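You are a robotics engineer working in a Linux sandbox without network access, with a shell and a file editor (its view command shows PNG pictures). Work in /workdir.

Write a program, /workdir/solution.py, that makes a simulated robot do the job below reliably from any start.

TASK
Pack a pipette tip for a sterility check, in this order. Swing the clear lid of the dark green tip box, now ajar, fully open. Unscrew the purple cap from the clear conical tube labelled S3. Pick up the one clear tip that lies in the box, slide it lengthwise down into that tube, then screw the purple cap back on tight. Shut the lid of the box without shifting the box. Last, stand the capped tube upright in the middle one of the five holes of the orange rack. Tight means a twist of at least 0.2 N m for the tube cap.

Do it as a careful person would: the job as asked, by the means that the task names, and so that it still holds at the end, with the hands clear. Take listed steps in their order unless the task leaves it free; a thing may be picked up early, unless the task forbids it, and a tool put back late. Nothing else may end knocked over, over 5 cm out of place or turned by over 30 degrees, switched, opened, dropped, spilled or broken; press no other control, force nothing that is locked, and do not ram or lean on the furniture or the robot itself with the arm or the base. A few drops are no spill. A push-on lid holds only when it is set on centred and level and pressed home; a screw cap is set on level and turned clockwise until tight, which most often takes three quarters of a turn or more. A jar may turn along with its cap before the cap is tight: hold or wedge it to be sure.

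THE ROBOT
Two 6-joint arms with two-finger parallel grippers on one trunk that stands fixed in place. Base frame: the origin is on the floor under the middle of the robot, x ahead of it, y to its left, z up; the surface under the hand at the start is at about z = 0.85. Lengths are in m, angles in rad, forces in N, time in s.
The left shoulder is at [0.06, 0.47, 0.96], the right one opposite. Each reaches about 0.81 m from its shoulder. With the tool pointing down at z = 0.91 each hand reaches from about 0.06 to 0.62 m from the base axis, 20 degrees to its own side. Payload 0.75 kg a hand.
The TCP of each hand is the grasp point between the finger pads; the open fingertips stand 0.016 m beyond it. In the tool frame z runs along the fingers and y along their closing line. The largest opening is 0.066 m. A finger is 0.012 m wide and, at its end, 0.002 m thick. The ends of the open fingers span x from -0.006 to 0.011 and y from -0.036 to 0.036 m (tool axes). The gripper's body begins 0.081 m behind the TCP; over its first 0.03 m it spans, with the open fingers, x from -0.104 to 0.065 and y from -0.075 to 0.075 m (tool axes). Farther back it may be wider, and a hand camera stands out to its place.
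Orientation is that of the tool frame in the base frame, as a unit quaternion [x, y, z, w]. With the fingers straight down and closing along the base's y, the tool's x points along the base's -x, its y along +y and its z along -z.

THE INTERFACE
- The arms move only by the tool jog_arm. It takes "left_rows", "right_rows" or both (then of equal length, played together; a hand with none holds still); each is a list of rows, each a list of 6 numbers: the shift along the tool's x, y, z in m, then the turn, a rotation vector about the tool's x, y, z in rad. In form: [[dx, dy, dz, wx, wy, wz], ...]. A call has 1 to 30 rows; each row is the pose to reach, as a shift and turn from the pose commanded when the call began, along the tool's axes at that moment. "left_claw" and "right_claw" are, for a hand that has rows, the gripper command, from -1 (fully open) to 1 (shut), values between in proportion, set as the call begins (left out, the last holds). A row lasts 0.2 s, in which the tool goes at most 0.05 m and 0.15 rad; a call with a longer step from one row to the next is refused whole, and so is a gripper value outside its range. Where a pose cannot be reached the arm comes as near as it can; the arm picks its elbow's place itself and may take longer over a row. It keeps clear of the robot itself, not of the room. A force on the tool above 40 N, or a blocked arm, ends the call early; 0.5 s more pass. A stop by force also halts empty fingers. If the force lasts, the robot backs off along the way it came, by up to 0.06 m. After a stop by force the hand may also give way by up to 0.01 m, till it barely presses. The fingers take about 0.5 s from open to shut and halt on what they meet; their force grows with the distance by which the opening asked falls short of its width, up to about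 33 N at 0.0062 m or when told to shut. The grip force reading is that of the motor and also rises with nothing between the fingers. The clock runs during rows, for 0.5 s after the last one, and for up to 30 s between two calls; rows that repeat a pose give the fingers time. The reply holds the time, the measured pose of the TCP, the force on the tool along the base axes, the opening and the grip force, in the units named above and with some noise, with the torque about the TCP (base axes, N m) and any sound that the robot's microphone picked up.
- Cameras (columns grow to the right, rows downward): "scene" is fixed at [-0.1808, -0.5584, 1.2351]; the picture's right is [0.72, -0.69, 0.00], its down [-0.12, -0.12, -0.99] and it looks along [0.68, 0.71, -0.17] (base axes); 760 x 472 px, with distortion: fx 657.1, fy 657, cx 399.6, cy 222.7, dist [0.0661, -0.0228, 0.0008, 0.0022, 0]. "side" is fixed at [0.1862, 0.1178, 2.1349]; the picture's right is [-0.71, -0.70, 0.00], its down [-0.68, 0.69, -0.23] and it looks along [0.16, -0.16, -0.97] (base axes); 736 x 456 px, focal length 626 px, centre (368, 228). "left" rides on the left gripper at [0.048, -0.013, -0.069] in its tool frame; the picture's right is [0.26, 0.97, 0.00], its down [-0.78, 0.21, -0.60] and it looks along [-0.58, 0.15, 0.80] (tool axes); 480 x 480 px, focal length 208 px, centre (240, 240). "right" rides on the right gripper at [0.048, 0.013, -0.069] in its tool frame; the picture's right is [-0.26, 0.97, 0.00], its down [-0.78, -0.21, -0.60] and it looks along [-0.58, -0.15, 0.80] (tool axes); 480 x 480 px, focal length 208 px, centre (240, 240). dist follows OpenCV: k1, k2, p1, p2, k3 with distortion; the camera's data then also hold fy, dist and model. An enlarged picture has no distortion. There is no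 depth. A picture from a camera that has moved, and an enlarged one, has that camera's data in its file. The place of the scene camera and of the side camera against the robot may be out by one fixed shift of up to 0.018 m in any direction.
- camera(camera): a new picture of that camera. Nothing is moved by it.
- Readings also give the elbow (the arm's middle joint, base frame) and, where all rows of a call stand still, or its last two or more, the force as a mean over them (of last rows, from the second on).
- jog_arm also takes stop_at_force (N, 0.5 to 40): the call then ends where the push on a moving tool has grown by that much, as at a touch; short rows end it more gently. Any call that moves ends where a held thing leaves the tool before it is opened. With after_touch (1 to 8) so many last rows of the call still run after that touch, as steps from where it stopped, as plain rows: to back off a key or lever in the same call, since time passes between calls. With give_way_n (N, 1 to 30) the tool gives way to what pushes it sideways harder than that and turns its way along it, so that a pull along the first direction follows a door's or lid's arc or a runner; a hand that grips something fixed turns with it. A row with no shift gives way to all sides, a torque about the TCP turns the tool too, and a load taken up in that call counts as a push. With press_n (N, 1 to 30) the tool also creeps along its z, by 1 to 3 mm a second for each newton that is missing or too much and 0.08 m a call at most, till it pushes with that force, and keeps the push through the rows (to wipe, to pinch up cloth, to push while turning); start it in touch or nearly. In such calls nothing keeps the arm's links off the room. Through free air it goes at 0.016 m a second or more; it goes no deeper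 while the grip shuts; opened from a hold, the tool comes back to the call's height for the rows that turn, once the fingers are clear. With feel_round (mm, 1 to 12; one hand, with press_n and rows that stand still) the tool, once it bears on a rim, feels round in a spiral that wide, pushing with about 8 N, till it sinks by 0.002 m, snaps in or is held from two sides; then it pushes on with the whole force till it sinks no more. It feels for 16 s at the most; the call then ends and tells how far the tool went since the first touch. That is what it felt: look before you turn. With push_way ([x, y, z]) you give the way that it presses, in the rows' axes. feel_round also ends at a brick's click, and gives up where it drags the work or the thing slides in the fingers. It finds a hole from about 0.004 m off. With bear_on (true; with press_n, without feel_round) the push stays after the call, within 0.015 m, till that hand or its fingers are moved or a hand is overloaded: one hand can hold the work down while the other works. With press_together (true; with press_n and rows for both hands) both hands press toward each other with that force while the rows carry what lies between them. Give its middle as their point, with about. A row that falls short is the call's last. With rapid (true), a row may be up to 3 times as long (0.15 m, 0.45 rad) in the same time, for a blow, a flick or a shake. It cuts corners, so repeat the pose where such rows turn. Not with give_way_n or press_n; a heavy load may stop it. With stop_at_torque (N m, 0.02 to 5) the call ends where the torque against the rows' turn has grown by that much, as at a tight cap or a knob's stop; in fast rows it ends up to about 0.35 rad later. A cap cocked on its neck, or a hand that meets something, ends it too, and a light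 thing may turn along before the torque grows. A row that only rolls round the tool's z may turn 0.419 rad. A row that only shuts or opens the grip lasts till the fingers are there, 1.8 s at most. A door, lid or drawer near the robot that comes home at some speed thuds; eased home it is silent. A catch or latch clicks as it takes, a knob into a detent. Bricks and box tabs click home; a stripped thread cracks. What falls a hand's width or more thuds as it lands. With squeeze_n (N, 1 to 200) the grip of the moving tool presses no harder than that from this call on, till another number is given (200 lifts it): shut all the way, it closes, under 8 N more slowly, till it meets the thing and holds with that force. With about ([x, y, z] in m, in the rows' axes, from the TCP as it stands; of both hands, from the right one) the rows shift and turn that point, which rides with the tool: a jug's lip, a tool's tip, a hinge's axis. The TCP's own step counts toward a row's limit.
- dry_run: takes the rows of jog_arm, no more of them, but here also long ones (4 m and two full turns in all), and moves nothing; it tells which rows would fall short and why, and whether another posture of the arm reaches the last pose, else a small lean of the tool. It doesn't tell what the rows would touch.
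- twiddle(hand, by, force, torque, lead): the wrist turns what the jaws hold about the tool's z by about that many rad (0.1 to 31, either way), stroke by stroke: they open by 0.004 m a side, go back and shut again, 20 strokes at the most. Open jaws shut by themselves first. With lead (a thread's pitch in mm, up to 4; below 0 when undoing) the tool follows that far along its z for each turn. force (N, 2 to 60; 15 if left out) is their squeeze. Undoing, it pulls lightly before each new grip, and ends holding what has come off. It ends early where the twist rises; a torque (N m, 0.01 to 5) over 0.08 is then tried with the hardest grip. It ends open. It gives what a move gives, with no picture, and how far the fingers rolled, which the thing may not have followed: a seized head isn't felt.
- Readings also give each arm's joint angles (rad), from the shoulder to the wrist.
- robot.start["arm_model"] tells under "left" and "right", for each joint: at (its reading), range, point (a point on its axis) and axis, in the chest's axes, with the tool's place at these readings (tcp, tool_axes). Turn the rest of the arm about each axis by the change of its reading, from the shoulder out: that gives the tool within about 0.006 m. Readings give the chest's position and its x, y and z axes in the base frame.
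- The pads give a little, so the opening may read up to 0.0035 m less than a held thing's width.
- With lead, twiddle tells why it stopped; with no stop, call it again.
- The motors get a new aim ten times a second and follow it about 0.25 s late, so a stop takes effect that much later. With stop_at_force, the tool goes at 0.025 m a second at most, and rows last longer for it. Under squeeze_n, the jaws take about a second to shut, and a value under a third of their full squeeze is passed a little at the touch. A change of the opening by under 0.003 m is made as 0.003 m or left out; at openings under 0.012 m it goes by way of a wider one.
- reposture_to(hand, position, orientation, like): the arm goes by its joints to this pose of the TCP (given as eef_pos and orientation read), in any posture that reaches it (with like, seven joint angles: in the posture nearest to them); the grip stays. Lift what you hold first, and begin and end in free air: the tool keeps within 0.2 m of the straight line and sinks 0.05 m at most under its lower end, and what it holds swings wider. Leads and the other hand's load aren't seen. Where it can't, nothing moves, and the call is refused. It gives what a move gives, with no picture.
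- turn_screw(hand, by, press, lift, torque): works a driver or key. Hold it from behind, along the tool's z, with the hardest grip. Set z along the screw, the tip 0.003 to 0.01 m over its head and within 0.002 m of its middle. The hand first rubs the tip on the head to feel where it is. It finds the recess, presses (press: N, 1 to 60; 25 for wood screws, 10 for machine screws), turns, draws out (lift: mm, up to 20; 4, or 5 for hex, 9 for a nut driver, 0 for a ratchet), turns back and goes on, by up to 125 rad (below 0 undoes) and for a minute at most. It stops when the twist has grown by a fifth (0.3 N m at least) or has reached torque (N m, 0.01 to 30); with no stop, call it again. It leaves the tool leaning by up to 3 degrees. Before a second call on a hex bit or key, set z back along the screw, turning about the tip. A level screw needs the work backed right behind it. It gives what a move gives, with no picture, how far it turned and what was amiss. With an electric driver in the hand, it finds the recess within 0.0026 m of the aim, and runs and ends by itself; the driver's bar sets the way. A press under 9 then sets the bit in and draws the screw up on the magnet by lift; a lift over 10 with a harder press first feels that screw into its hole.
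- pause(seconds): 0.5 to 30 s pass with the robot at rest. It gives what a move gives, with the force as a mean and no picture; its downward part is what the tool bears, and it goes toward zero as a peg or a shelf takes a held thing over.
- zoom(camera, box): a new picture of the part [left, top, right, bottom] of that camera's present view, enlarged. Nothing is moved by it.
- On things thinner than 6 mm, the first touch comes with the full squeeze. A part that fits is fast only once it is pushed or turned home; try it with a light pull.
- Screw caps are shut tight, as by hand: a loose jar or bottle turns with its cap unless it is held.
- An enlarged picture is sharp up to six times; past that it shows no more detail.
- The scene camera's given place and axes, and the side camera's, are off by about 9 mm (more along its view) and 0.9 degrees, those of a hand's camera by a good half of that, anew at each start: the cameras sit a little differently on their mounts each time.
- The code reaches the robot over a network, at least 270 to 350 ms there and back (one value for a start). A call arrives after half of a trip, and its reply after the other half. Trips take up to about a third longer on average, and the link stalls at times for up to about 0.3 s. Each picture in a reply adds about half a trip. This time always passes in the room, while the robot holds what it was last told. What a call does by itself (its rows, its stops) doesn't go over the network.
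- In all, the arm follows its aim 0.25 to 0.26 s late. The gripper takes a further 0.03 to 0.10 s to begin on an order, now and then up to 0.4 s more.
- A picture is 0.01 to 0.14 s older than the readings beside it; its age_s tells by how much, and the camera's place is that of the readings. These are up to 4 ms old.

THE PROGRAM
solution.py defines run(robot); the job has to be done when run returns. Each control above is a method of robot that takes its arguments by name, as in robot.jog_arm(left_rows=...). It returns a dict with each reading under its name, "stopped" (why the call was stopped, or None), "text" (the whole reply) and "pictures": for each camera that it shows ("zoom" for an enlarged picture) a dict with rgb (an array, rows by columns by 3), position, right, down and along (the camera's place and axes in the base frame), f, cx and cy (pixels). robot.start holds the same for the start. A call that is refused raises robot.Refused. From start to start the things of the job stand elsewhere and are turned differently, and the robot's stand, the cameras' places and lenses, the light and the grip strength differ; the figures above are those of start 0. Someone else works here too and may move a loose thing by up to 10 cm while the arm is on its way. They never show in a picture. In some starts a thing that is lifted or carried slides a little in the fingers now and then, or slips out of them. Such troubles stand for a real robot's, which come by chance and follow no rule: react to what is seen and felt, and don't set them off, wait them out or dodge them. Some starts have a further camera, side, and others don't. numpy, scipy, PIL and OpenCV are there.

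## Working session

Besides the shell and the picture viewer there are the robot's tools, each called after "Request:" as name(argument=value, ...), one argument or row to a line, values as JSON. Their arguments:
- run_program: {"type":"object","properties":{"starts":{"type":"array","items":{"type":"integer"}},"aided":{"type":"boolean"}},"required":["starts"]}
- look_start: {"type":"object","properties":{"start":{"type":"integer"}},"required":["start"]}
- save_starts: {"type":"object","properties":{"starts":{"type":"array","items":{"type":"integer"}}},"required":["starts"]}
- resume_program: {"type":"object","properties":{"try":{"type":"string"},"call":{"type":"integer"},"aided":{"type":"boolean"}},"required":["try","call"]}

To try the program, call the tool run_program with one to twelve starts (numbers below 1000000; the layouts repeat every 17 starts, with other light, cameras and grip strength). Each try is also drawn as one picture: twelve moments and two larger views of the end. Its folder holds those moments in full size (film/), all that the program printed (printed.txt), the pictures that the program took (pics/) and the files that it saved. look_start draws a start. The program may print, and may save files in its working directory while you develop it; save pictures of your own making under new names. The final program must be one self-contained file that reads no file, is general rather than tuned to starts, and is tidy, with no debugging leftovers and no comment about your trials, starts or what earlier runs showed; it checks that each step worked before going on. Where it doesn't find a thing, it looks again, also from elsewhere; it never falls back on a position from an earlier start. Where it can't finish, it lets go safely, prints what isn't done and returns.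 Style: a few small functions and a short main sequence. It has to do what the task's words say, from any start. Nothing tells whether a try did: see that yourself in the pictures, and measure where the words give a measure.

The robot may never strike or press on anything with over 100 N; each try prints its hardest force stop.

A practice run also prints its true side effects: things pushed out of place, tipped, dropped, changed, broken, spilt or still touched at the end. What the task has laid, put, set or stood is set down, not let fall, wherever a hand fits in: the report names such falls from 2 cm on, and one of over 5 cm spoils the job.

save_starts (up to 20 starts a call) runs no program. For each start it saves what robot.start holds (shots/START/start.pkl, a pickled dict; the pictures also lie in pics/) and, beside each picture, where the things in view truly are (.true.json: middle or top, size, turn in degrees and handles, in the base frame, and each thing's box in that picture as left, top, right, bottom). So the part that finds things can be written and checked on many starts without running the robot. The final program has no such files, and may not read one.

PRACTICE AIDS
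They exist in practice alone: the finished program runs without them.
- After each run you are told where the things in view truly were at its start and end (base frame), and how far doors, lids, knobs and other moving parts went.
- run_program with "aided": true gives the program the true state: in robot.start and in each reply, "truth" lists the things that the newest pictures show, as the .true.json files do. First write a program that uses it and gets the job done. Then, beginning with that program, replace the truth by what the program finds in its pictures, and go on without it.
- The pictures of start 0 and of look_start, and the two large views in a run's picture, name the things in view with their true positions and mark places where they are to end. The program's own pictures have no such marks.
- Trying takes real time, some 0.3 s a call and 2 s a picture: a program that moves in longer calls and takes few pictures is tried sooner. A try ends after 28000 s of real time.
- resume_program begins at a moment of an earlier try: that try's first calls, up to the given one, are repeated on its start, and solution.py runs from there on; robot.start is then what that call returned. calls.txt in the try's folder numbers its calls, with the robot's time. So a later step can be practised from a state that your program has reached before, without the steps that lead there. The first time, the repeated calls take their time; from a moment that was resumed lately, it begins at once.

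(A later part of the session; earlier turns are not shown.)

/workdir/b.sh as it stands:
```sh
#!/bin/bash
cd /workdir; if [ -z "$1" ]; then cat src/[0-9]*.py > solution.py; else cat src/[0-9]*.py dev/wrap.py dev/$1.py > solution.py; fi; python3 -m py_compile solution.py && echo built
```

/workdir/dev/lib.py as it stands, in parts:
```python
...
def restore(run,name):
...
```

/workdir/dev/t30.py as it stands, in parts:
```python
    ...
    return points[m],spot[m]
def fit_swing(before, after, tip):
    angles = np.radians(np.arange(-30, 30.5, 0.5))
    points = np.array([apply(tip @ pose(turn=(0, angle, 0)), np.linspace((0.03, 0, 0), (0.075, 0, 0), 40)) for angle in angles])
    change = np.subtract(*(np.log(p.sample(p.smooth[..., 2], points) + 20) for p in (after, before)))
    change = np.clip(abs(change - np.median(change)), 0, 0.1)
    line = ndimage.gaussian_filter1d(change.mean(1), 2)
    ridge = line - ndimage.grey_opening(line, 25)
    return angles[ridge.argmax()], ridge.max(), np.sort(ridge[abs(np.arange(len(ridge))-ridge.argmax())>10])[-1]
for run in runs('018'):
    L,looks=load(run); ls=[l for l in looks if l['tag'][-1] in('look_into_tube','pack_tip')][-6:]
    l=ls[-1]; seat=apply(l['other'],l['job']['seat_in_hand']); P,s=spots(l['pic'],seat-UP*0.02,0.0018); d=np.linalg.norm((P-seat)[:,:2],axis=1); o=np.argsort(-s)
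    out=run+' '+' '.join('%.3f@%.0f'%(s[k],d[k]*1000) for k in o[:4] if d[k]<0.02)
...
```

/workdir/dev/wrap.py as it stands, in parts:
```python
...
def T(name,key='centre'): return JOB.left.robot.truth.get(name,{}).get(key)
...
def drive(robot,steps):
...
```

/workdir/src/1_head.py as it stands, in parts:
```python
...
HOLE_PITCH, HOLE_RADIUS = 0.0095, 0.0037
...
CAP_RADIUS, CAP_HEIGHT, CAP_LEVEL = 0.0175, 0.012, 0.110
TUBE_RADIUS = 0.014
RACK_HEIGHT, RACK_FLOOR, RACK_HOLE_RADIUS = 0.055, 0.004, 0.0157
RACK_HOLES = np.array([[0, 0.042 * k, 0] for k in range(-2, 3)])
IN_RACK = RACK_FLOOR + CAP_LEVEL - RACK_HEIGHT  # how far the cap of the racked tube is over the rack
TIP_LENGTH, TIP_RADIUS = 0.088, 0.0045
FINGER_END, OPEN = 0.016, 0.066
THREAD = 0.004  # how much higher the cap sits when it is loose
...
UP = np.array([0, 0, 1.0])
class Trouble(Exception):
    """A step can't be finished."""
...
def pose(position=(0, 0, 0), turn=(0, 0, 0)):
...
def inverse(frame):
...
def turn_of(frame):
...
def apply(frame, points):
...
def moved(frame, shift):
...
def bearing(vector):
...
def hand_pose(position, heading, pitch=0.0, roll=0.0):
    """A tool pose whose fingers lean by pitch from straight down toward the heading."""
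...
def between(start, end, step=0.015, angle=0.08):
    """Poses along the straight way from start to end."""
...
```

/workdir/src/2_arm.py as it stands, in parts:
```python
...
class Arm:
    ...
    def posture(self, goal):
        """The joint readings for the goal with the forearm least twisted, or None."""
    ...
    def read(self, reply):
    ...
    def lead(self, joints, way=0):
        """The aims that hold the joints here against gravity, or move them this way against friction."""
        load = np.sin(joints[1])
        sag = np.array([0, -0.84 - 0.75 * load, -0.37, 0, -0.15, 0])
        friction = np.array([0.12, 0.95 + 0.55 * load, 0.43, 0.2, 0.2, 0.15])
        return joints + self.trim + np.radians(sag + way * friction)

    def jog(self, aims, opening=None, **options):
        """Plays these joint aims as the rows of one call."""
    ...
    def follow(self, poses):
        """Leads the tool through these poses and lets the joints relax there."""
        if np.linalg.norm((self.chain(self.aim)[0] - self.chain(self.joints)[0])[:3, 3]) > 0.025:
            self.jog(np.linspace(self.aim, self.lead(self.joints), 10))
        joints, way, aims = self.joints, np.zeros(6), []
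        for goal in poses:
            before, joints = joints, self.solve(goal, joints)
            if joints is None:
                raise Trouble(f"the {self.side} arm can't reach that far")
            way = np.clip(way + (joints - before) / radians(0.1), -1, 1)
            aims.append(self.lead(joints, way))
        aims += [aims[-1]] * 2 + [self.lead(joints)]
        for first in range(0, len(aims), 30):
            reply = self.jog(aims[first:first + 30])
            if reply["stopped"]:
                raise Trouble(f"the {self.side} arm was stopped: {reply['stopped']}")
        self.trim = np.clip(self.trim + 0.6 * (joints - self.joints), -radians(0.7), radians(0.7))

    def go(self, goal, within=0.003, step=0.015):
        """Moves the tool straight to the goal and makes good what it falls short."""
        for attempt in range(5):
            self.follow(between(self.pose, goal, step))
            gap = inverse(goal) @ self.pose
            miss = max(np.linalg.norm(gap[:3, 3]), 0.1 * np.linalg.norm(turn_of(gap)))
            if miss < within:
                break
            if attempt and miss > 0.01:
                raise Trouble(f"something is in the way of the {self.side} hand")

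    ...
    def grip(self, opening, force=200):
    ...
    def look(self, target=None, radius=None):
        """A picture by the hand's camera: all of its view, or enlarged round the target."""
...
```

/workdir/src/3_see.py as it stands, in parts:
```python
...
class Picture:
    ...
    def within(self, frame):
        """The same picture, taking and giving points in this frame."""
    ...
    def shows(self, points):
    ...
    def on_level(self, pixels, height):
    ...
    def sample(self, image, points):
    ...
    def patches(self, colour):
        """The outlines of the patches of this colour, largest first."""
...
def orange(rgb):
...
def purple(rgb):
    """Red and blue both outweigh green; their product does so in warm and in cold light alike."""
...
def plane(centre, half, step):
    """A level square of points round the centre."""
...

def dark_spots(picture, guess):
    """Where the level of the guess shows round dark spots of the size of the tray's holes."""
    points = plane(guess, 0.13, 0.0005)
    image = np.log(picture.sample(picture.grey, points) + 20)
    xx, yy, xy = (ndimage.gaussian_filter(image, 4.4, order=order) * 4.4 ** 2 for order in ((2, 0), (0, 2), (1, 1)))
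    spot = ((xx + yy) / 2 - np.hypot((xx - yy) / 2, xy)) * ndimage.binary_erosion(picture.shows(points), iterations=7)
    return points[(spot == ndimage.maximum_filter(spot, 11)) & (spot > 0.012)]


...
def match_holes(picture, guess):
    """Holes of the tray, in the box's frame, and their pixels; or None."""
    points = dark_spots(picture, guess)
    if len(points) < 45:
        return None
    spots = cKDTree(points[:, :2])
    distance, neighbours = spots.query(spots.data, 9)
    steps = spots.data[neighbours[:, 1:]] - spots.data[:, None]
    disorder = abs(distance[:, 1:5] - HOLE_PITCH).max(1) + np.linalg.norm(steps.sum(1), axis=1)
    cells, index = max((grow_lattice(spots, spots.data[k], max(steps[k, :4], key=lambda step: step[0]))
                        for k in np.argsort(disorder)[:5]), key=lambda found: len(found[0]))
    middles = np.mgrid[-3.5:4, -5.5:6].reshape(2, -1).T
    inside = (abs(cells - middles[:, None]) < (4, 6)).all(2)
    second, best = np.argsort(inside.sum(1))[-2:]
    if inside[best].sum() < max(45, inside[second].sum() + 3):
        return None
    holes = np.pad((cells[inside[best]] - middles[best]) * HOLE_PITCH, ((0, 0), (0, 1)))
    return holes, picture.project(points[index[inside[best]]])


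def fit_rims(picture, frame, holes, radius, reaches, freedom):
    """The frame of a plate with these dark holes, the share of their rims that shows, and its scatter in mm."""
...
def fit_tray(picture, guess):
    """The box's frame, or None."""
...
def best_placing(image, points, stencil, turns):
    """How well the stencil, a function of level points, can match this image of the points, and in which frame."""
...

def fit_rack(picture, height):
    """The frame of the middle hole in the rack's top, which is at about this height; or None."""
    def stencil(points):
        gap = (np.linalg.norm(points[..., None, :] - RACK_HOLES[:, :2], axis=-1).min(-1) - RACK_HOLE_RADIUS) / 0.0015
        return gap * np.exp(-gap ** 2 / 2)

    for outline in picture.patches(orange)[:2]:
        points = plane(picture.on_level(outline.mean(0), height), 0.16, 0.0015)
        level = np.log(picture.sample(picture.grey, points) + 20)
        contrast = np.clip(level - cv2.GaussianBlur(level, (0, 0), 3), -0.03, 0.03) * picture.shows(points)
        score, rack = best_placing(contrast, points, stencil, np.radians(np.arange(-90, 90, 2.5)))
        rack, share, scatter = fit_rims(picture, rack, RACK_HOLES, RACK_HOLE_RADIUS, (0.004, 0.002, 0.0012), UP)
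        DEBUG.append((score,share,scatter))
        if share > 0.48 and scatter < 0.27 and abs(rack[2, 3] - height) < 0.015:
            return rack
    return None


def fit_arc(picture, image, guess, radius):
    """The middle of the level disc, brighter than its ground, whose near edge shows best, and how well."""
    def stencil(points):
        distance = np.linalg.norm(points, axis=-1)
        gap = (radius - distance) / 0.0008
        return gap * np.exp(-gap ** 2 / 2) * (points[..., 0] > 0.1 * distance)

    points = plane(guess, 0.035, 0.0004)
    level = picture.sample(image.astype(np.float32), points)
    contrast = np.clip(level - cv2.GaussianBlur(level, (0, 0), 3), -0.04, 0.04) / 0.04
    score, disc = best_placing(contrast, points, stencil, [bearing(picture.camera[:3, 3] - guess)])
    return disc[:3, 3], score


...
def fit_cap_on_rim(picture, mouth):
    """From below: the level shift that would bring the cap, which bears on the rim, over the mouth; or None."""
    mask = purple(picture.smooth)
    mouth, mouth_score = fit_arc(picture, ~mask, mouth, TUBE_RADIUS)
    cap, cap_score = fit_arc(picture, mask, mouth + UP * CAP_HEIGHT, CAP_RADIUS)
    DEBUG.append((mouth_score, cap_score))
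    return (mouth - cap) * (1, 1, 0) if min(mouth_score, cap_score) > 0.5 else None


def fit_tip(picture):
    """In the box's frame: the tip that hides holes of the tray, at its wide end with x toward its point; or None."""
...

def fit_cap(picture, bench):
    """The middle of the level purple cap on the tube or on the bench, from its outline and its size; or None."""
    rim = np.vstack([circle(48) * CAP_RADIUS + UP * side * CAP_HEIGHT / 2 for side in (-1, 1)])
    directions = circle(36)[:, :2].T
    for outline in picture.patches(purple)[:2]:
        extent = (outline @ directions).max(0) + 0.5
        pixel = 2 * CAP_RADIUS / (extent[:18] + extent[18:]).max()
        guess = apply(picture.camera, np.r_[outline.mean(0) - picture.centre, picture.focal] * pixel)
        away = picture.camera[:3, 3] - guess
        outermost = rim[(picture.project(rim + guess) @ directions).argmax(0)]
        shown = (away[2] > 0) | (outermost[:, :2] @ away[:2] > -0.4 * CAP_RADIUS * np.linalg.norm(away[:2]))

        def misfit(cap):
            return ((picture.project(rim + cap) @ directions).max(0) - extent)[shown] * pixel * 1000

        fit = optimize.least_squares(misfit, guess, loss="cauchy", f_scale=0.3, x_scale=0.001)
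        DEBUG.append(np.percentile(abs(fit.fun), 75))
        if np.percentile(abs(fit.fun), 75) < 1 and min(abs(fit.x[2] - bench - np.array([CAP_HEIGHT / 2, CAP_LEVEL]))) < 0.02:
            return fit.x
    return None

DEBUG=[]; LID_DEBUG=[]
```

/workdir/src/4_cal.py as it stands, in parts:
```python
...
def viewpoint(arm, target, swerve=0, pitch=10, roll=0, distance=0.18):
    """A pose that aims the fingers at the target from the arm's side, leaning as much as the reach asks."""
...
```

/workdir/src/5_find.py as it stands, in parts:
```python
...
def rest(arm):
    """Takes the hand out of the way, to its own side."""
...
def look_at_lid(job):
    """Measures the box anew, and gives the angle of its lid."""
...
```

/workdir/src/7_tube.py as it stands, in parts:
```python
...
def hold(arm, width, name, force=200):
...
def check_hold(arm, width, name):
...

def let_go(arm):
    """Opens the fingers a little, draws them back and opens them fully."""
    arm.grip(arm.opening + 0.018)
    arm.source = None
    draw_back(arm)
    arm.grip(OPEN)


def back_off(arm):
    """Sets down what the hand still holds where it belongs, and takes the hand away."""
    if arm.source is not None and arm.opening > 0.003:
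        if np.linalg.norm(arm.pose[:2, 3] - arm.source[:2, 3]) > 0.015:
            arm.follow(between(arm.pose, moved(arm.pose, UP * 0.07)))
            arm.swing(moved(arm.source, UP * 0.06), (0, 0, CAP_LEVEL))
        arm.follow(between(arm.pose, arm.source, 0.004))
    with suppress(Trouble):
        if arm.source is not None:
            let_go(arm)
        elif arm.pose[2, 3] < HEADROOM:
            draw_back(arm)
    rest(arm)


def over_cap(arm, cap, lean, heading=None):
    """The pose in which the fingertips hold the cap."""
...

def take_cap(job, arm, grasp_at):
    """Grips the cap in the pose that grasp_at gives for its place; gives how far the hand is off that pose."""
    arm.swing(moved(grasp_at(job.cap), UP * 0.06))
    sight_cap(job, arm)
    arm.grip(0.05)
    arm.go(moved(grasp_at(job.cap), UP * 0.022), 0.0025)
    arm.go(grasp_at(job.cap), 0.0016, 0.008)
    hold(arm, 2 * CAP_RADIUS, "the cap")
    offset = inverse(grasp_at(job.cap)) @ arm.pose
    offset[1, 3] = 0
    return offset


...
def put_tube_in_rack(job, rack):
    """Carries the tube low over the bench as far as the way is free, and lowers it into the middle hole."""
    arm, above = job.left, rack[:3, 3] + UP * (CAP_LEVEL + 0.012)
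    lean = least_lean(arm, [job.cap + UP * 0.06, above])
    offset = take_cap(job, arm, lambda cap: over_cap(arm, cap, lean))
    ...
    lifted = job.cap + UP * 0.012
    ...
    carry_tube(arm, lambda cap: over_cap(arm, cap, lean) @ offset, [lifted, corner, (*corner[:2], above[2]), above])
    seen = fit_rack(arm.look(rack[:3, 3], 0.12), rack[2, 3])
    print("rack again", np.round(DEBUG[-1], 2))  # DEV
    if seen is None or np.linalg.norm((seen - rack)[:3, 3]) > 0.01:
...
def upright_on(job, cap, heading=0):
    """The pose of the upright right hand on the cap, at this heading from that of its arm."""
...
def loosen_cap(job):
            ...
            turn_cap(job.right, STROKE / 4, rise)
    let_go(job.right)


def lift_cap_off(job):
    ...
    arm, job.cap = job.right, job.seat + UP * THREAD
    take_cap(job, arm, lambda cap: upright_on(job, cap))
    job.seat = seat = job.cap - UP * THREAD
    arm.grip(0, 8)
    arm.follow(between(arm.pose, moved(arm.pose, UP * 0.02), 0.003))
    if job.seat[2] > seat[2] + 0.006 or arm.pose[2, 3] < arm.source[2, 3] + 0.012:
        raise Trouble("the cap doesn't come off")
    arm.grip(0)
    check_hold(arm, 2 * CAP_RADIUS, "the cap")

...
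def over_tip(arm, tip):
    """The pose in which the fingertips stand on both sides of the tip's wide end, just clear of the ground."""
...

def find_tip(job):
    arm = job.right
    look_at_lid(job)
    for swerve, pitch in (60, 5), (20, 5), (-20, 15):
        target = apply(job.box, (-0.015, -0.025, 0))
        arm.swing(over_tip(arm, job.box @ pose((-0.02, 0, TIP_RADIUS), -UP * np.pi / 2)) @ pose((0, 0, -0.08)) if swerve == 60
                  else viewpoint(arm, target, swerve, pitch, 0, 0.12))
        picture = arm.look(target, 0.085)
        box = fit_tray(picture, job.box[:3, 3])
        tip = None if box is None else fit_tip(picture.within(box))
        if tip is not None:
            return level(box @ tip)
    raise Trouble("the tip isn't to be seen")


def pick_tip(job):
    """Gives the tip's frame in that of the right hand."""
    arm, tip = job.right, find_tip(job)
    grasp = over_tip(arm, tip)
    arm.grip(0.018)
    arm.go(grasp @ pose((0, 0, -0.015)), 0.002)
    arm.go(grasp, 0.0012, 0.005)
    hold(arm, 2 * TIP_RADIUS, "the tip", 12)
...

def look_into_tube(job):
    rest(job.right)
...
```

```bash
cd /workdir; python3 - <<'E'
def rep(a,b):
    global s
    assert s.count(a)==1,a
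    s=s.replace(a,b)
s=open('src/3_see.py').read()
rep('''def dark_spots(picture, guess):
    """Where the level of the guess shows round dark spots of the size of the tray's holes."""
    points = plane(guess, 0.13, 0.0005)
''','''def dark_spots(picture, guess, radius, contrast):
    """Where the level of the guess shows round dark spots of about this radius."""
    points = plane(guess, 35 * radius, radius / 7.4)
''')
rep("(spot > 0.012)]","(spot > contrast)]")
rep("points = dark_spots(picture, guess)","points = dark_spots(picture, guess, HOLE_RADIUS, 0.012)")
a=s.index('def fit_rack('); b=s.index('def fit_arc(')
s=s[:a]+'''def refit_rack(picture, guess):
    """The frame of the middle hole in the rack's top, if it is within a few millimetres of the guess; or None."""
    rack, share, scatter = fit_rims(picture, guess, RACK_HOLES, RACK_HOLE_RADIUS, (0.004, 0.002, 0.0012), UP)
    DEBUG.append((share, scatter))  # DEV
    return rack if share > 0.48 and scatter < 0.27 and abs(rack[2, 3] - guess[2, 3]) < 0.015 else None


def fit_rack(picture, height):
    """The frame of the middle hole in the rack's top, which is at about this height, if all five show; or None."""
    def stencil(points):
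        gap = (np.linalg.norm(points[..., None, :] - RACK_HOLES[:, :2], axis=-1).min(-1) - RACK_HOLE_RADIUS) / 0.0015
        return gap * np.exp(-gap ** 2 / 2)

    for outline in picture.patches(orange)[:2]:
        points = plane(picture.on_level(outline.mean(0), height), 0.16, 0.0015)
        level = np.log(picture.sample(picture.grey, points) + 20)
        contrast = np.clip(level - cv2.GaussianBlur(level, (0, 0), 3), -0.03, 0.03) * picture.shows(points)
        rack = refit_rack(picture, best_placing(contrast, points, stencil, np.radians(np.arange(-90, 90, 2.5)))[1])
        if rack is not None:
            ends = apply(rack, RACK_HOLES[[0, -1]])[None]
            if picture.shows(ends).all() and orange(picture.sample(picture.smooth, ends)).all():
                return rack
    return None


'''+s[b:]
rep('''    mask = purple(picture.smooth)
    mouth, mouth_score = fit_arc(picture, ~mask, mouth, TUBE_RADIUS)
    cap, cap_score = fit_arc(picture, mask, mouth + UP * CAP_HEIGHT, CAP_RADIUS)
    DEBUG.append((mouth_score, cap_score))
    return (mouth - cap) * (1, 1, 0) if min(mouth_score, cap_score) > 0.5 else None
''','''    mouth, mouth_score = fit_arc(picture, np.log(picture.smooth[..., 1] + 12) / 2, mouth, TUBE_RADIUS)
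    cap, cap_score = fit_arc(picture, purple(picture.smooth), mouth + UP * CAP_HEIGHT, CAP_RADIUS)
    return (mouth - cap) * (1, 1, 0) if mouth_score > 0.9 and cap_score > 0.5 else None
''')
rep('''def fit_cap(picture, bench):''','''def fit_swing(before, after, tip):
    """By how much the hanging tip, which only the second picture shows, has swung about the y of its frame."""
    angles = np.radians(np.arange(-30, 30.5, 0.5))
    points = np.array([apply(tip @ pose(turn=(0, angle, 0)), np.linspace((0.03, 0, 0), (0.075, 0, 0), 40)) for angle in angles])
    change = np.subtract(*(np.log(picture.sample(picture.smooth[..., 2], points) + 20) for picture in (after, before)))
    along = ndimage.gaussian_filter1d(np.minimum(abs(change - np.median(change)), 0.1).mean(1), 2)
    ridge = along - ndimage.grey_opening(along, 25)
    return angles[ridge.argmax()] if ridge.max() > 0.03 else 0


def fit_cap(picture, bench):''')
open('src/3_see.py','w').write(s)

s=open('src/2_arm.py').read()
rep("sag = np.array([0, -0.84 - 0.75 * load, -0.37, 0, -0.15, 0])","sag = np.array([0, -1.0 - 0.75 * load, -0.4, 0, -0.03, 0])")
rep("self.trim + 0.6 * (joints","self.trim + 0.35 * (joints")
rep('''        for attempt in range(5):
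            self.follow(between(self.pose, goal, step))''','''        for attempt in range(9):
            self.follow(between(self.pose, goal, step))''')
rep("if miss < within:","if miss < within + 0.0003 * attempt:")
open('src/2_arm.py','w').write(s)

s=open('src/7_tube.py').read()
rep('''    seen = fit_rack(arm.look(rack[:3, 3], 0.12), rack[2, 3])''','''    seen = refit_rack(arm.look(rack[:3, 3], 0.12), rack)''')
a=s.index('def find_tip'); b=s.index('def pick_tip')
s=s[:a]+'''def find_tip(job):
    look_at_lid(job)
    arm, target = job.right, apply(job.box, (-0.015, -0.025, 0))
    for swerve, pitch, roll in (0, 5, -50), (30, 10, 0), (-20, 15, 0):
        arm.swing(viewpoint(arm, target, swerve, pitch, roll, 0.11))
        picture = arm.look(target, 0.085)
        box = fit_tray(picture, job.box[:3, 3])
        tip = None if box is None else fit_tip(picture.within(box))
        if tip is not None:
            return level(box @ tip)
    raise Trouble("the tip isn't to be seen")


'''+s[b:]
rep('''    grasp = over_tip(arm, tip)
    arm.grip(0.018)
''','''    grasp = over_tip(arm, tip)
    arm.swing(grasp @ pose((0, 0, -0.06)))
    arm.grip(0.018)
''')
a=s.index('def look_into_tube')
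s=s[:a]+'''def tip_is_in_tube(job):
    """From above, the filter of the tip shows as a dark spot in the tube's mouth."""
    arm = job.right
    for pitch in 36, 33, 39:
        arm.swing(hand_pose(job.seat + UP * 0.04, bearing(job.seat - arm.shoulder), radians(pitch), radians(165)))
        spots = dark_spots(arm.look(job.seat, 0.02), job.seat - UP * 0.02, FILTER_RADIUS, 0.05)
        if (np.linalg.norm((spots - job.seat)[:, :2], axis=1) < 0.011).any():
            return True
    return False


def slide_tip_in(job):
    def with_point_at(height):
        end = job.seat + UP * (0.003 + height + TIP_LENGTH)
        return hand_pose(end, bearing(end - arm.shoulder), np.pi / 2) @ inverse(held)

    arm, before = job.right, job.left.look(job.seat + UP * 0.04, 0.07)
    held = pick_tip(job)
    arm.swing(with_point_at(0.03), apply(held, (TIP_LENGTH, 0, 0)))
    arm.go(with_point_at(0.02), 0.002)
    check_hold(arm, 2 * TIP_RADIUS, "the tip")
    swing = fit_swing(before, job.left.look(job.seat + UP * 0.04, 0.07), arm.pose @ held)
    print("swing", np.degrees(swing), end=" ")  # DEV
    if abs(swing) > radians(5):
        held = held @ pose(turn=(0, swing, 0))
        arm.go(with_point_at(0.02), 0.002)
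    arm.go(with_point_at(0.026 - TIP_LENGTH), 0.0025, 0.008)
    check_hold(arm, 2 * TIP_RADIUS, "the tip")
    let_go(arm)


def pack_tip(job):
    rest(job.right)
    print("empty", tip_is_in_tube(job), end=" "); rest(job.right)  # DEV
    slide_tip_in(job)
    if not tip_is_in_tube(job):
        raise Trouble("the tip isn't in the tube")
    rest(job.right)

'''
open('src/7_tube.py','w').write(s)
s=open('src/1_head.py').read()
rep("TIP_LENGTH, TIP_RADIUS = 0.088, 0.0045","TIP_LENGTH, TIP_RADIUS, FILTER_RADIUS = 0.088, 0.0045, 0.0018")
open('src/1_head.py','w').write(s)
E
python3 - <<'E'
exec(open('/workdir/dev/mv.py').read().split("if __name__")[0])
for run in ['018_201','018_406','018_409','018_285']:
    J=restore(run,'hold_tube'); a=J.right; g=over_tip(a, J.box @ pose((-0.02, 0, TIP_RADIUS), -UP * np.pi / 2)) @ pose((0, 0, -0.08)); t=apply(J.box, (-0.015, -0.025, 0))
    for v in ((0, 5, -50), (30, 10, 0), (-20, 15, 0)):
        w=viewpoint(a,t,*v,0.11); print(run,v,np.degrees(turn_of(inverse(g)@w)).round(), ((w-g)[:3,3]*1000).round(), a.posture(w).round(1))
E
```

```text
018_201 (0, 5, -50) [ 2. -1. -1.] [ -1. -24.   8.] [ 0.8  0.5  1.  -0.1  1.3 -0.8]
018_201 (30, 10, 0) [-7. -7. 20.] [ 15. -37.   6.] [ 0.7  0.5  1.   0.1  1.3 -0.6]
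018_201 (-20, 15, 0) [ 8.  0. 68.] [-10. -14.   7.] [ 0.8  0.5  1.  -0.2  1.3  0.5]
018_406 (0, 5, -50) [ 4. -3.  4.] [ -2. -25.  13.] [ 0.7  0.1  1.5 -0.1  1.5 -0.9]
018_406 (30, 10, 0) [  2. -10.  24.] [ -2. -36.  12.] [ 0.6  0.1  1.6  0.   1.4 -0.6]
018_406 (-20, 15, 0) [ 10. -13.  74.] [-22. -27.   9.] [ 0.7 -0.   1.7 -0.2  1.2  0.4]
018_409 (0, 5, -50) [ 4. -3.  2.] [ -2. -25.  13.] [ 0.7  0.4  1.1 -0.1  1.6 -0.9]
018_409 (30, 10, 0) [  2. -10.  22.] [ -2. -37.  12.] [ 0.6  0.3  1.2  0.   1.5 -0.6]
018_409 (-20, 15, 0) [  9. -13.  72.] [-22. -28.   9.] [ 0.7  0.2  1.4 -0.2  1.3  0.4]
018_285 (0, 5, -50) [ 4. -3. -1.] [ -2. -25.  13.] [ 0.7  0.2  1.3  0.   1.5 -0.9]
018_285 (30, 10, 0) [  2. -10.  19.] [ -1. -37.  12.] [ 0.7  0.1  1.4  0.1  1.4 -0.6]
018_285 (-20, 15, 0) [  9. -13.  68.] [-22. -29.   9.] [ 0.8  0.   1.6 -0.1  1.2  0.4]
```

```bash
cd /workdir; python3 - <<'E'
def rep(a,b):
    global s
    assert s.count(a)==1,a
    s=s.replace(a,b)
s=open('src/7_tube.py').read()
rep("apply(job.box, (-0.015, -0.025, 0))","apply(job.box, (-0.015, -0.01, 0))")
rep('''def back_off(arm):''','''def let_go_of_cap(job, arm):
    """The light cap may cling to one finger; then it is taken again and let go anew."""
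    for _ in range(4):
        arm.grip(2 * CAP_RADIUS + 0.018)
        cap = fit_cap(arm.look(apply(arm.pose, (0, 0, 0.011)), 0.04), job.bench)
        if cap is None or abs(apply(inverse(arm.pose), cap)[1]) < 0.0065:
            break
        print("clings", end=" ")  # DEV
        arm.grip(0, 5)
    let_go(arm, 2 * CAP_RADIUS)


def back_off(arm):''')
rep('''def let_go(arm):
    """Opens the fingers a little, draws them back and opens them fully."""
    arm.grip(arm.opening + 0.018)''','''def let_go(arm, width):
    """Opens the fingers a little, draws them back and opens them fully."""
    arm.grip(width + 0.018)''')
rep('''        if arm.source is not None:
            let_go(arm)''','''        if arm.source is not None:
            let_go(arm, arm.opening)''')
rep('''    check_hold(arm, 2 * TIP_RADIUS, "the tip")
    let_go(arm)''','''    check_hold(arm, 2 * TIP_RADIUS, "the tip")
    let_go(arm, 2 * TIP_RADIUS)''')
s=s.replace("    let_go(arm)\n","    let_go_of_cap(job, arm)\n").replace("    let_go(job.right)\n","    let_go_of_cap(job, job.right)\n")
rep("def take_cap(job, arm, grasp_at):","def take_cap(job, arm, grasp_at, force=200):")
rep('''    hold(arm, 2 * CAP_RADIUS, "the cap")
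    offset =''','''    hold(arm, 2 * CAP_RADIUS, "the cap", force)
    offset =''')
rep('''    take_cap(job, arm, lambda cap: upright_on(job, cap))
    job.seat = seat = job.cap - UP * THREAD
    arm.grip(0, 8)
''','''    take_cap(job, arm, lambda cap: upright_on(job, cap), 8)
    job.seat = seat = job.cap - UP * THREAD
''')
rep('''    arm.grip(0)
    check_hold(arm, 2 * CAP_RADIUS, "the cap")''','''    arm.grip(0, 14)
    check_hold(arm, 2 * CAP_RADIUS, "the cap")''')
open('src/7_tube.py','w').write(s)
E
cat > dev/x8.py <<'E'
def cycles(job):
    arm=job.right; S=arm.robot; rng=np.random.default_rng(1); home=job.cap.copy(); h0=bearing(job.box[:,0]); count={}
    off=T('tube cap')-job.cap
    def aside(): return apply(inverse(arm.pose),np.array(T('tube cap'))-off)[1]
    arm.grip(0.052); arm.go(over_cap(arm,job.cap,0,h0),0.002,0.008)
    for i in range(130):
        force=200 if i%3 else 14
        goal=over_cap(arm,np.r_[(np.array(T('tube cap'))-off)[:2],home[2]+rng.uniform(0,0.003)],0,h0+rng.uniform(-.15,.15))
        arm.follow(between(arm.pose,goal)); arm.jog([arm.aim]*(2 if force>100 else 4),0,squeeze_n=force); op=arm.opening
        arm.jog([arm.aim]*2,0.052,squeeze_n=200); count[force]=count.get(force,0)+1
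        if abs(aside())>0.006:
            print('stuck',i,force,op,round(aside()*1000,1),end=' ')
            for name,act in [('wait',lambda:S.pause(seconds=3)),('light',lambda:arm.grip(0,5)),('light',lambda:arm.grip(0,5)),('press',lambda:(arm.grip(0,3),arm.follow(between(arm.pose,moved(arm.pose,-UP*0.006),0.002)))),('hard',lambda:arm.grip(0))]:
                act(); arm.grip(0.052); print(name,round(aside()*1000,1),end=' ')
                if abs(aside())<0.005: break
            print()
    print(count)
def run(robot): drive(robot,[survey,hold_tube,unscrew_cap,cycles])
E
./b.sh x8
```

```text
built
```

Request:
run_program(
  starts=[410,411,412,413,414],
  aided=true,
)

```text
start 410: the program ran to its end; ended at 958 s after 549 calls; force stops 0; side effects: sample is still touched; picture: runs/022_start410/film.png
truly, at the start (base frame, m): tip box lid middle [0.437, -0.15, 0.972], turned to 29.8 degrees (shut 0.0, open 115.0); sample tube middle [0.46, -0.037, 0.906], turned 147.0 degrees; fresh pipette tip middle [0.399, -0.194, 0.943], turned 8.0 degrees; tube rack hole 3 top [0.463, 0.11, 0.854], turned -90.0 degrees; tip box middle [0.42, -0.15, 0.895], turned -90.0 degrees; tube cap middle [0.46, -0.037, 0.96], turned 147.0 degrees; sample pot cap middle [0.569, -0.096, 0.901], turned -90.0 degrees; dispensing stand middle [0.41, 0.725, 0.98], turned -90.0 degrees; hand pipette middle [0.59, -0.45, 0.985], turned -90.0 degrees; sample pot middle [0.569, -0.096, 0.877], turned -90.0 degrees; glass vial middle [0.62, -0.011, 0.943], turned -77.0 degrees; glass vial middle [0.62, 0.005, 0.943], turned -64.0 degrees
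truly, at the end (base frame, m): tip box lid middle [0.453, -0.142, 0.961], turned to 13.7 degrees (shut 0.0, open 115.0); sample tube middle [0.296, -0.032, 0.907], turned 142.0 degrees; fresh pipette tip middle [0.421, -0.183, 0.95], turned 39.0 degrees; tube rack hole 3 top [0.463, 0.11, 0.854], turned -90.0 degrees; tube cap middle [0.291, -0.118, 0.856], turned -155.0 degrees; tip box middle [0.447, -0.142, 0.895], turned -93.0 degrees; tube rack middle [0.463, 0.11, 0.877], turned -90.0 degrees; sample pot middle [0.569, -0.096, 0.877], turned -90.0 degrees; sample pot cap middle [0.569, -0.096, 0.901], turned -90.0 degrees; glass vial middle [0.62, -0.011, 0.943], turned -77.0 degrees; glass vial middle [0.62, 0.005, 0.943], turned -64.0 degrees; glass vial middle [0.62, 0.021, 0.943], turned -101.0 degrees; glass vial middle [0.62, 0.037, 0.943], turned -88.0 degrees; glass vial middle [0.62, 0.053, 0.943], turned -75.0 degrees; glass vial middle [0.62, 0.07, 0.943], turned -62.0 degrees; glass vial middle [0.62, 0.086, 0.943], turned -99.0 degrees
truly, parts that move: tip box lid turns from 0 (shut) to 115 (open) degrees: 29.8 at the start, 13.7 to 29.8 on the way, 13.7 at the end; pipette plunger slides from 0 (shut) to 14 (open) mm: -0 at the start, -0 to -0 on the way, -0 at the end; tip drawer slides from 0 (shut) to 380 (open) mm: 0 at the start, 0 to 0 on the way, 0 at the end
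box again [-0.4  0.3  0.2]
=63 =98 =154 {14: 44, 200: 86}
=547

start 411: the program ran to its end; ended at 939 s after 553 calls; force stops 0; side effects: sample is still touched; picture: runs/022_start411/film.png
truly, at the start (base frame, m): tip box lid middle [0.437, -0.2, 0.972], turned to 29.8 degrees (shut 0.0, open 115.0); sample tube middle [0.306, -0.045, 0.906], turned 123.0 degrees; fresh pipette tip middle [0.399, -0.244, 0.943], turned 8.0 degrees; tube rack hole 3 top [0.463, 0.06, 0.854], turned -90.0 degrees; pipette plunger middle [0.59, -0.5, 1.096], slid to -0.0 (shut 0.0, open 0.014); hand pipette middle [0.59, -0.5, 0.985], turned -90.0 degrees; tip box middle [0.42, -0.2, 0.895], turned -90.0 degrees; dispensing stand middle [0.41, 0.675, 0.98], turned -90.0 degrees; tube cap middle [0.306, -0.045, 0.96], turned 123.0 degrees; pipette stand middle [0.59, -0.5, 0.959], turned -90.0 degrees; sample pot cap middle [0.569, -0.146, 0.901], turned -90.0 degrees; sample pot middle [0.569, -0.146, 0.877], turned -90.0 degrees; carboy cap middle [0.704, 0.667, 1.034], turned -90.0 degrees
truly, at the end (base frame, m): tip box lid middle [0.451, -0.202, 0.961], turned to 13.7 degrees (shut 0.0, open 115.0); sample tube middle [0.291, -0.039, 0.907], turned 136.0 degrees; fresh pipette tip middle [0.42, -0.242, 0.948], turned 30.0 degrees; tube cap middle [0.288, -0.214, 0.856], turned -177.0 degrees; tip box middle [0.444, -0.202, 0.895], turned -92.0 degrees; tube rack middle [0.463, 0.06, 0.877], turned -90.0 degrees; sample pot middle [0.569, -0.146, 0.877], turned -90.0 degrees; sample pot cap middle [0.569, -0.146, 0.901], turned -90.0 degrees; glass vial middle [0.62, -0.029, 0.943], turned -101.0 degrees; glass vial middle [0.62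, -0.013, 0.943], turned -88.0 degrees; glass vial middle [0.62, 0.004, 0.943], turned -75.0 degrees; glass vial middle [0.62, 0.02, 0.943], turned -62.0 degrees; glass vial middle [0.62, 0.036, 0.943], turned -99.0 degrees; glass vial middle [0.62, 0.052, 0.943], turned -86.0 degrees; glass vial middle [0.62, 0.068, 0.943], turned -73.0 degrees; tip drawer middle [0.425, -0.5, 0.716], slid to 0.0 (shut 0.0, open 0.38)
truly, parts that move: tip box lid turns from 0 (shut) to 115 (open) degrees: 29.8 at the start, 13.7 to 29.8 on the way, 13.7 at the end; pipette plunger slides from 0 (shut) to 14 (open) mm: -0 at the start, -0 to -0 on the way, -0 at the end; tip drawer slides from 0 (shut) to 380 (open) mm: 0 at the start, 0 to 0 on the way, 0 at the end
box again [ 0.4  0.1 -0.5]
=68 =101 =158 {14: 44, 200: 86}
=551

start 412: the program ran to its end; ended at 1012 s after 563 calls; force stops 0; side effects: sample is still touched; picture: runs/022_start412/film.png
truly, at the start (base frame, m): tip box lid middle [0.437, -0.2, 0.972], turned to 29.8 degrees (shut 0.0, open 115.0); sample tube middle [0.322, -0.029, 0.906], turned -161.0 degrees; fresh pipette tip middle [0.399, -0.244, 0.943], turned 8.0 degrees; tube rack hole 3 top [0.463, 0.06, 0.854], turned -90.0 degrees; tube cap middle [0.322, -0.029, 0.96], turned -161.0 degrees; tip box middle [0.42, -0.2, 0.895], turned -90.0 degrees; dispensing stand middle [0.41, 0.675, 0.98], turned -90.0 degrees; sample pot cap middle [0.569, -0.146, 0.901], turned -90.0 degrees; sample pot middle [0.569, -0.146, 0.877], turned -90.0 degrees; hand pipette middle [0.59, -0.5, 0.985], turned -90.0 degrees; tube rack middle [0.463, 0.06, 0.877], turned -90.0 degrees; carboy cap middle [0.704, 0.667, 1.034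], turned -90.0 degrees
truly, at the end (base frame, m): tip box lid middle [0.465, -0.204, 0.96], turned to 12.4 degrees (shut 0.0, open 115.0); sample tube middle [0.289, -0.028, 0.907], turned -152.0 degrees; fresh pipette tip middle [0.436, -0.237, 0.947], turned 6.0 degrees; tube cap middle [0.303, -0.21, 0.856], turned -95.0 degrees; tip box middle [0.46, -0.204, 0.895], turned -94.0 degrees; tube rack middle [0.463, 0.06, 0.877], turned -90.0 degrees; sample pot middle [0.569, -0.146, 0.877], turned -90.0 degrees; sample pot cap middle [0.569, -0.146, 0.901], turned -90.0 degrees; tip drawer middle [0.425, -0.5, 0.716], slid to 0.0 (shut 0.0, open 0.38); glass vial middle [0.641, 0.02, 0.943], turned -109.0 degrees; vial rack middle [0.651, 0.015, 0.93], turned -90.0 degrees; glass vial middle [0.641, 0.085, 0.943], turned -107.0 degrees; glass vial middle [0.661, -0.013, 0.943], turned -82.0 degrees; glass bottle middle [0.664, -0.126, 0.921], turned -86.0 degrees; glass vial middle [0.661, 0.036, 0.943], turned -93.0 degrees; glass vial middle [0.661, 0.068, 0.943], turned -67.0 degrees
truly, parts that move: tip box lid turns from 0 (shut) to 115 (open) degrees: 29.8 at the start, 12.4 to 29.8 on the way, 12.4 at the end; tip drawer slides from 0 (shut) to 380 (open) mm: 0 at the start, 0 to 0 on the way, 0 at the end; pipette plunger slides from 0 (shut) to 14 (open) mm: -0 at the start, -0 to -0 on the way, -0 at the end
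box again [0.2 0.2 0.6]
=79 =111 =168 {14: 44, 200: 86}
=561

start 413: the program ran to its end; ended at 979 s after 561 calls; force stops 0; side effects: sample is still touched; picture: runs/022_start413/film.png
truly, at the start (base frame, m): tip box lid middle [0.487, -0.15, 0.972], turned to 29.8 degrees (shut 0.0, open 115.0); sample tube middle [0.378, -0.077, 0.906], turned 87.0 degrees; fresh pipette tip middle [0.449, -0.194, 0.943], turned 8.0 degrees; tube rack hole 3 top [0.513, 0.11, 0.854], turned -90.0 degrees; tube cap middle [0.378, -0.077, 0.96], turned 87.0 degrees; tip box middle [0.47, -0.15, 0.895], turned -90.0 degrees; tube rack middle [0.513, 0.11, 0.877], turned -90.0 degrees; sample pot cap middle [0.619, -0.096, 0.901], turned -90.0 degrees; pipette plunger middle [0.64, -0.45, 1.096], slid to -0.0 (shut 0.0, open 0.014); glass vial middle [0.67, 0.07, 0.943], turned -62.0 degrees; glass vial middle [0.67, 0.086, 0.943], turned -99.0 degrees; glass vial middle [0.67, 0.053, 0.943], turned -75.0 degrees; glass vial middle [0.67, 0.102, 0.943], turned -86.0 degrees; glass vial middle [0.67, 0.037, 0.943], turned -88.0 degrees; glass vial middle [0.67, 0.118, 0.943], turned -73.0 degrees; glass vial middle [0.67, 0.021, 0.943], turned -101.0 degrees
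truly, at the end (base frame, m): tip box lid middle [0.501, -0.144, 0.961], turned to 12.9 degrees (shut 0.0, open 115.0); sample tube middle [0.337, -0.078, 0.907], turned 93.0 degrees; fresh pipette tip middle [0.482, -0.189, 0.949], turned 46.0 degrees; tube rack hole 3 top [0.513, 0.11, 0.854], turned -90.0 degrees; tube cap middle [0.358, -0.222, 0.856], turned 157.0 degrees; tip box middle [0.496, -0.146, 0.895], turned -76.0 degrees; tube rack middle [0.513, 0.11, 0.877], turned -90.0 degrees; sample pot cap middle [0.619, -0.096, 0.901], turned -90.0 degrees; sample pot middle [0.619, -0.096, 0.877], turned -90.0 degrees; glass vial middle [0.67, -0.011, 0.943], turned -77.0 degrees; glass vial middle [0.67, 0.005, 0.943], turned -64.0 degrees; glass vial middle [0.67, 0.021, 0.943], turned -101.0 degrees; glass vial middle [0.67, 0.037, 0.943], turned -88.0 degrees; glass vial middle [0.67, 0.053, 0.943], turned -75.0 degrees; glass vial middle [0.67, 0.07, 0.943], turned -62.0 degrees; glass vial middle [0.67, 0.086, 0.943], turned -99.0 degrees
truly, parts that move: tip box lid turns from 0 (shut) to 115 (open) degrees: 29.8 at the start, 12.8 to 29.8 on the way, 12.9 at the end; pipette plunger slides from 0 (shut) to 14 (open) mm: -0 at the start, -0 to -0 on the way, -0 at the end; tip drawer slides from 0 (shut) to 380 (open) mm: 0 at the start, 0 to 0 on the way, 0 at the end
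box again [-0.2  0.2  0.1]
=71 =105 =166 {14: 44, 200: 86}
=559

start 414: the program ran to its end; ended at 957 s after 539 calls; force stops 0; side effects: sample is still touched; picture: runs/022_start414/film.png
truly, at the start (base frame, m): tip box lid middle [0.437, -0.15, 0.972], turned to 29.8 degrees (shut 0.0, open 115.0); sample tube middle [0.274, -0.096, 0.906], turned 168.0 degrees; fresh pipette tip middle [0.399, -0.194, 0.943], turned 8.0 degrees; tube rack hole 3 top [0.463, 0.11, 0.854], turned -90.0 degrees; tube cap middle [0.274, -0.096, 0.96], turned 168.0 degrees; tip box middle [0.42, -0.15, 0.895], turned -90.0 degrees; pipette plunger middle [0.59, -0.45, 1.096], slid to -0.0 (shut 0.0, open 0.014); hand pipette middle [0.59, -0.45, 0.985], turned -90.0 degrees; dispensing stand middle [0.41, 0.725, 0.98], turned -90.0 degrees; sample pot cap middle [0.569, -0.096, 0.901], turned -90.0 degrees; pipette stand middle [0.59, -0.45, 0.959], turned -90.0 degrees; sample pot middle [0.569, -0.096, 0.877], turned -90.0 degrees
truly, at the end (base frame, m): tip box lid middle [0.437, -0.135, 0.964], turned to 17.5 degrees (shut 0.0, open 115.0); sample tube middle [0.272, -0.094, 0.907], turned 173.0 degrees; fresh pipette tip middle [0.408, -0.179, 0.943], turned 9.0 degrees; tube rack hole 3 top [0.463, 0.11, 0.854], turned -90.0 degrees; tube cap middle [0.297, -0.275, 0.856], turned -128.0 degrees; tip box middle [0.429, -0.135, 0.895], turned -89.0 degrees; tip drawer middle [0.425, -0.45, 0.716], slid to 0.0 (shut 0.0, open 0.38); tube rack middle [0.463, 0.11, 0.877], turned -90.0 degrees; sample pot cap middle [0.569, -0.096, 0.901], turned -90.0 degrees; sample pot middle [0.569, -0.096, 0.877], turned -90.0 degrees; glass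 vial middle [0.62, -0.011, 0.943], turned -77.0 degrees; pipette stand middle [0.59, -0.45, 0.959], turned -90.0 degrees; glass vial middle [0.62, 0.005, 0.943], turned -64.0 degrees; glass vial middle [0.62, 0.021, 0.943], turned -101.0 degrees; glass vial middle [0.62, 0.037, 0.943], turned -88.0 degrees; hand pipette middle [0.59, -0.45, 0.985], turned -90.0 degrees
truly, parts that move: tip box lid turns from 0 (shut) to 115 (open) degrees: 29.8 at the start, 17.5 to 29.8 on the way, 17.5 at the end; pipette plunger slides from 0 (shut) to 14 (open) mm: -0 at the start, -0 to -0 on the way, -0 at the end; tip drawer slides from 0 (shut) to 380 (open) mm: 0 at the start, 0 to 0 on the way, 0 at the end
box again [-0.1 -0.2 -0.4]
=67 =86 =144 {14: 44, 200: 86}
=537
```

```bash
cd /workdir && ls && cat b.sh && wc -l src/*.py && python3 dev/mv.py 022 | head -60
```

```text
__pycache__
b.sh
dev
mont.py
old
pics
runs
shots
solution.py
src
start0
summ.py
v
#!/bin/bash
cd /workdir; if [ -z "$1" ]; then cat src/[0-9]*.py > solution.py; else cat src/[0-9]*.py dev/wrap.py dev/$1.py > solution.py; fi; python3 -m py_compile solution.py && echo built
   84 src/1_head.py
  187 src/2_arm.py
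  293 src/3_see.py
   42 src/4_cal.py
  120 src/5_find.py
   82 src/6_lid.py
  384 src/7_tube.py
   37 src/8_main.py
 1229 total
022_410 #146 lid30>27 [2 0 1] | #147 lid27>18 [11  1  0] | #156 lid18>17 [1 0 0] | #157 lid17>17 [1 1 0] | #160 lid17>15 [1 0 1] | #163 lid15>15 [1 0 0] | #391 lid15>15 [1 0 0] | #406 lid15>15 [ 0  0 -1] | #430 lid15>14 [ 3  2 -1] | #472 lid14>14 [ 3  2 -2] | #505 lid14>14 [ 1  1 -1] | #530 lid14>14 [1 0 0] | #535 lid14>14 [1 1 0]
022_411 #150 lid30>25 [ 6  0 -1] | #151 lid25>15 [11 -2 -1] | #161 lid15>15 [1 1 0] | #164 lid15>15 [ 2  0 -1] | #215 lid15>15 [1 0 0] | #233 lid15>15 [1 0 0] | #239 lid15>14 [1 0 0] | #383 lid14>14 [ 0 -1  0] | #404 lid14>14 [1 0 1]
022_412 #160 lid30>24 [ 5  0 -2] | #161 lid24>16 [10 -1 -1] | #162 lid16>16 [1 0 0] | #170 lid16>14 [1 0 0] | #171 lid14>14 [1 0 0] | #174 lid14>14 [ 0  0 -1] | #183 lid14>14 [ 1 -1  0] | #198 lid14>14 [1 0 0] | #213 lid14>14 [ 1  1 -1] | #255 lid14>14 [2 0 0] | #270 lid14>14 [ 1  1 -1] | #282 lid14>14 [ 1 -1  1] | #312 lid14>14 [ 1  1 -1] | #354 lid14>13 [ 1 -1  0] | #366 lid13>13 [0 1 0] | #367 lid13>13 [ 0 -1  0] | #369 lid13>13 [0 1 0] | #378 lid14>14 [ 1 -1  0] | #393 lid13>13 [1 0 0] | #399 lid13>13 [1 0 0] | #424 lid13>13 [1 0 0] | #426 lid13>13 [ 2 -1  1] | #432 lid13>13 [ 1  0 -1] | #477 lid13>13 [1 0 0] | #489 lid13>13 [0 0 1] | #514 lid13>13 [1 0 0] | #520 lid13>13 [ 0 -1  0] | #522 lid13>13 [1 0 0] | #528 lid13>13 [1 0 0] | #540 lid13>12 [ 1 -1  1] | #541 lid12>12 [1 0 0]
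022_413 #153 lid30>26 [3 0 1] | #154 lid26>18 [5 1 4] | #162 lid18>18 [ 0 -1  0] | #168 lid18>14 [4 1 2] | #175 lid14>14 [1 0 0] | #208 lid14>14 [1 0 1] | #223 lid14>14 [ 1 -1  0] | #256 lid14>14 [1 0 1] | #268 lid14>14 [0 1 0] | #274 lid14>14 [ 0 -1  0] | #289 lid14>14 [1 0 0] | #310 lid14>14 [1 1 1] | #313 lid14>13 [1 0 0] | #337 lid13>13 [0 1 1] | #376 lid13>13 [1 0 0] | #379 lid13>13 [1 0 0] | #388 lid13>13 [0 0 1] | #457 lid13>13 [1 0 0] | #484 lid13>13 [1 1 0] | #485 lid13>13 [0 0 1] | #487 lid13>13 [1 0 0] | #499 lid13>13 [0 1 0] | #502 lid13>13 [1 0 0] | #517 lid13>13 [0 0 1] | #556 lid13>13 [1 0 0]
022_414 #136 lid30>27 [2 1 1] | #137 lid27>19 [5 2 2] | #147 lid19>18 [ 1 12 -2] | #150 lid18>18 [1 0 0]
```

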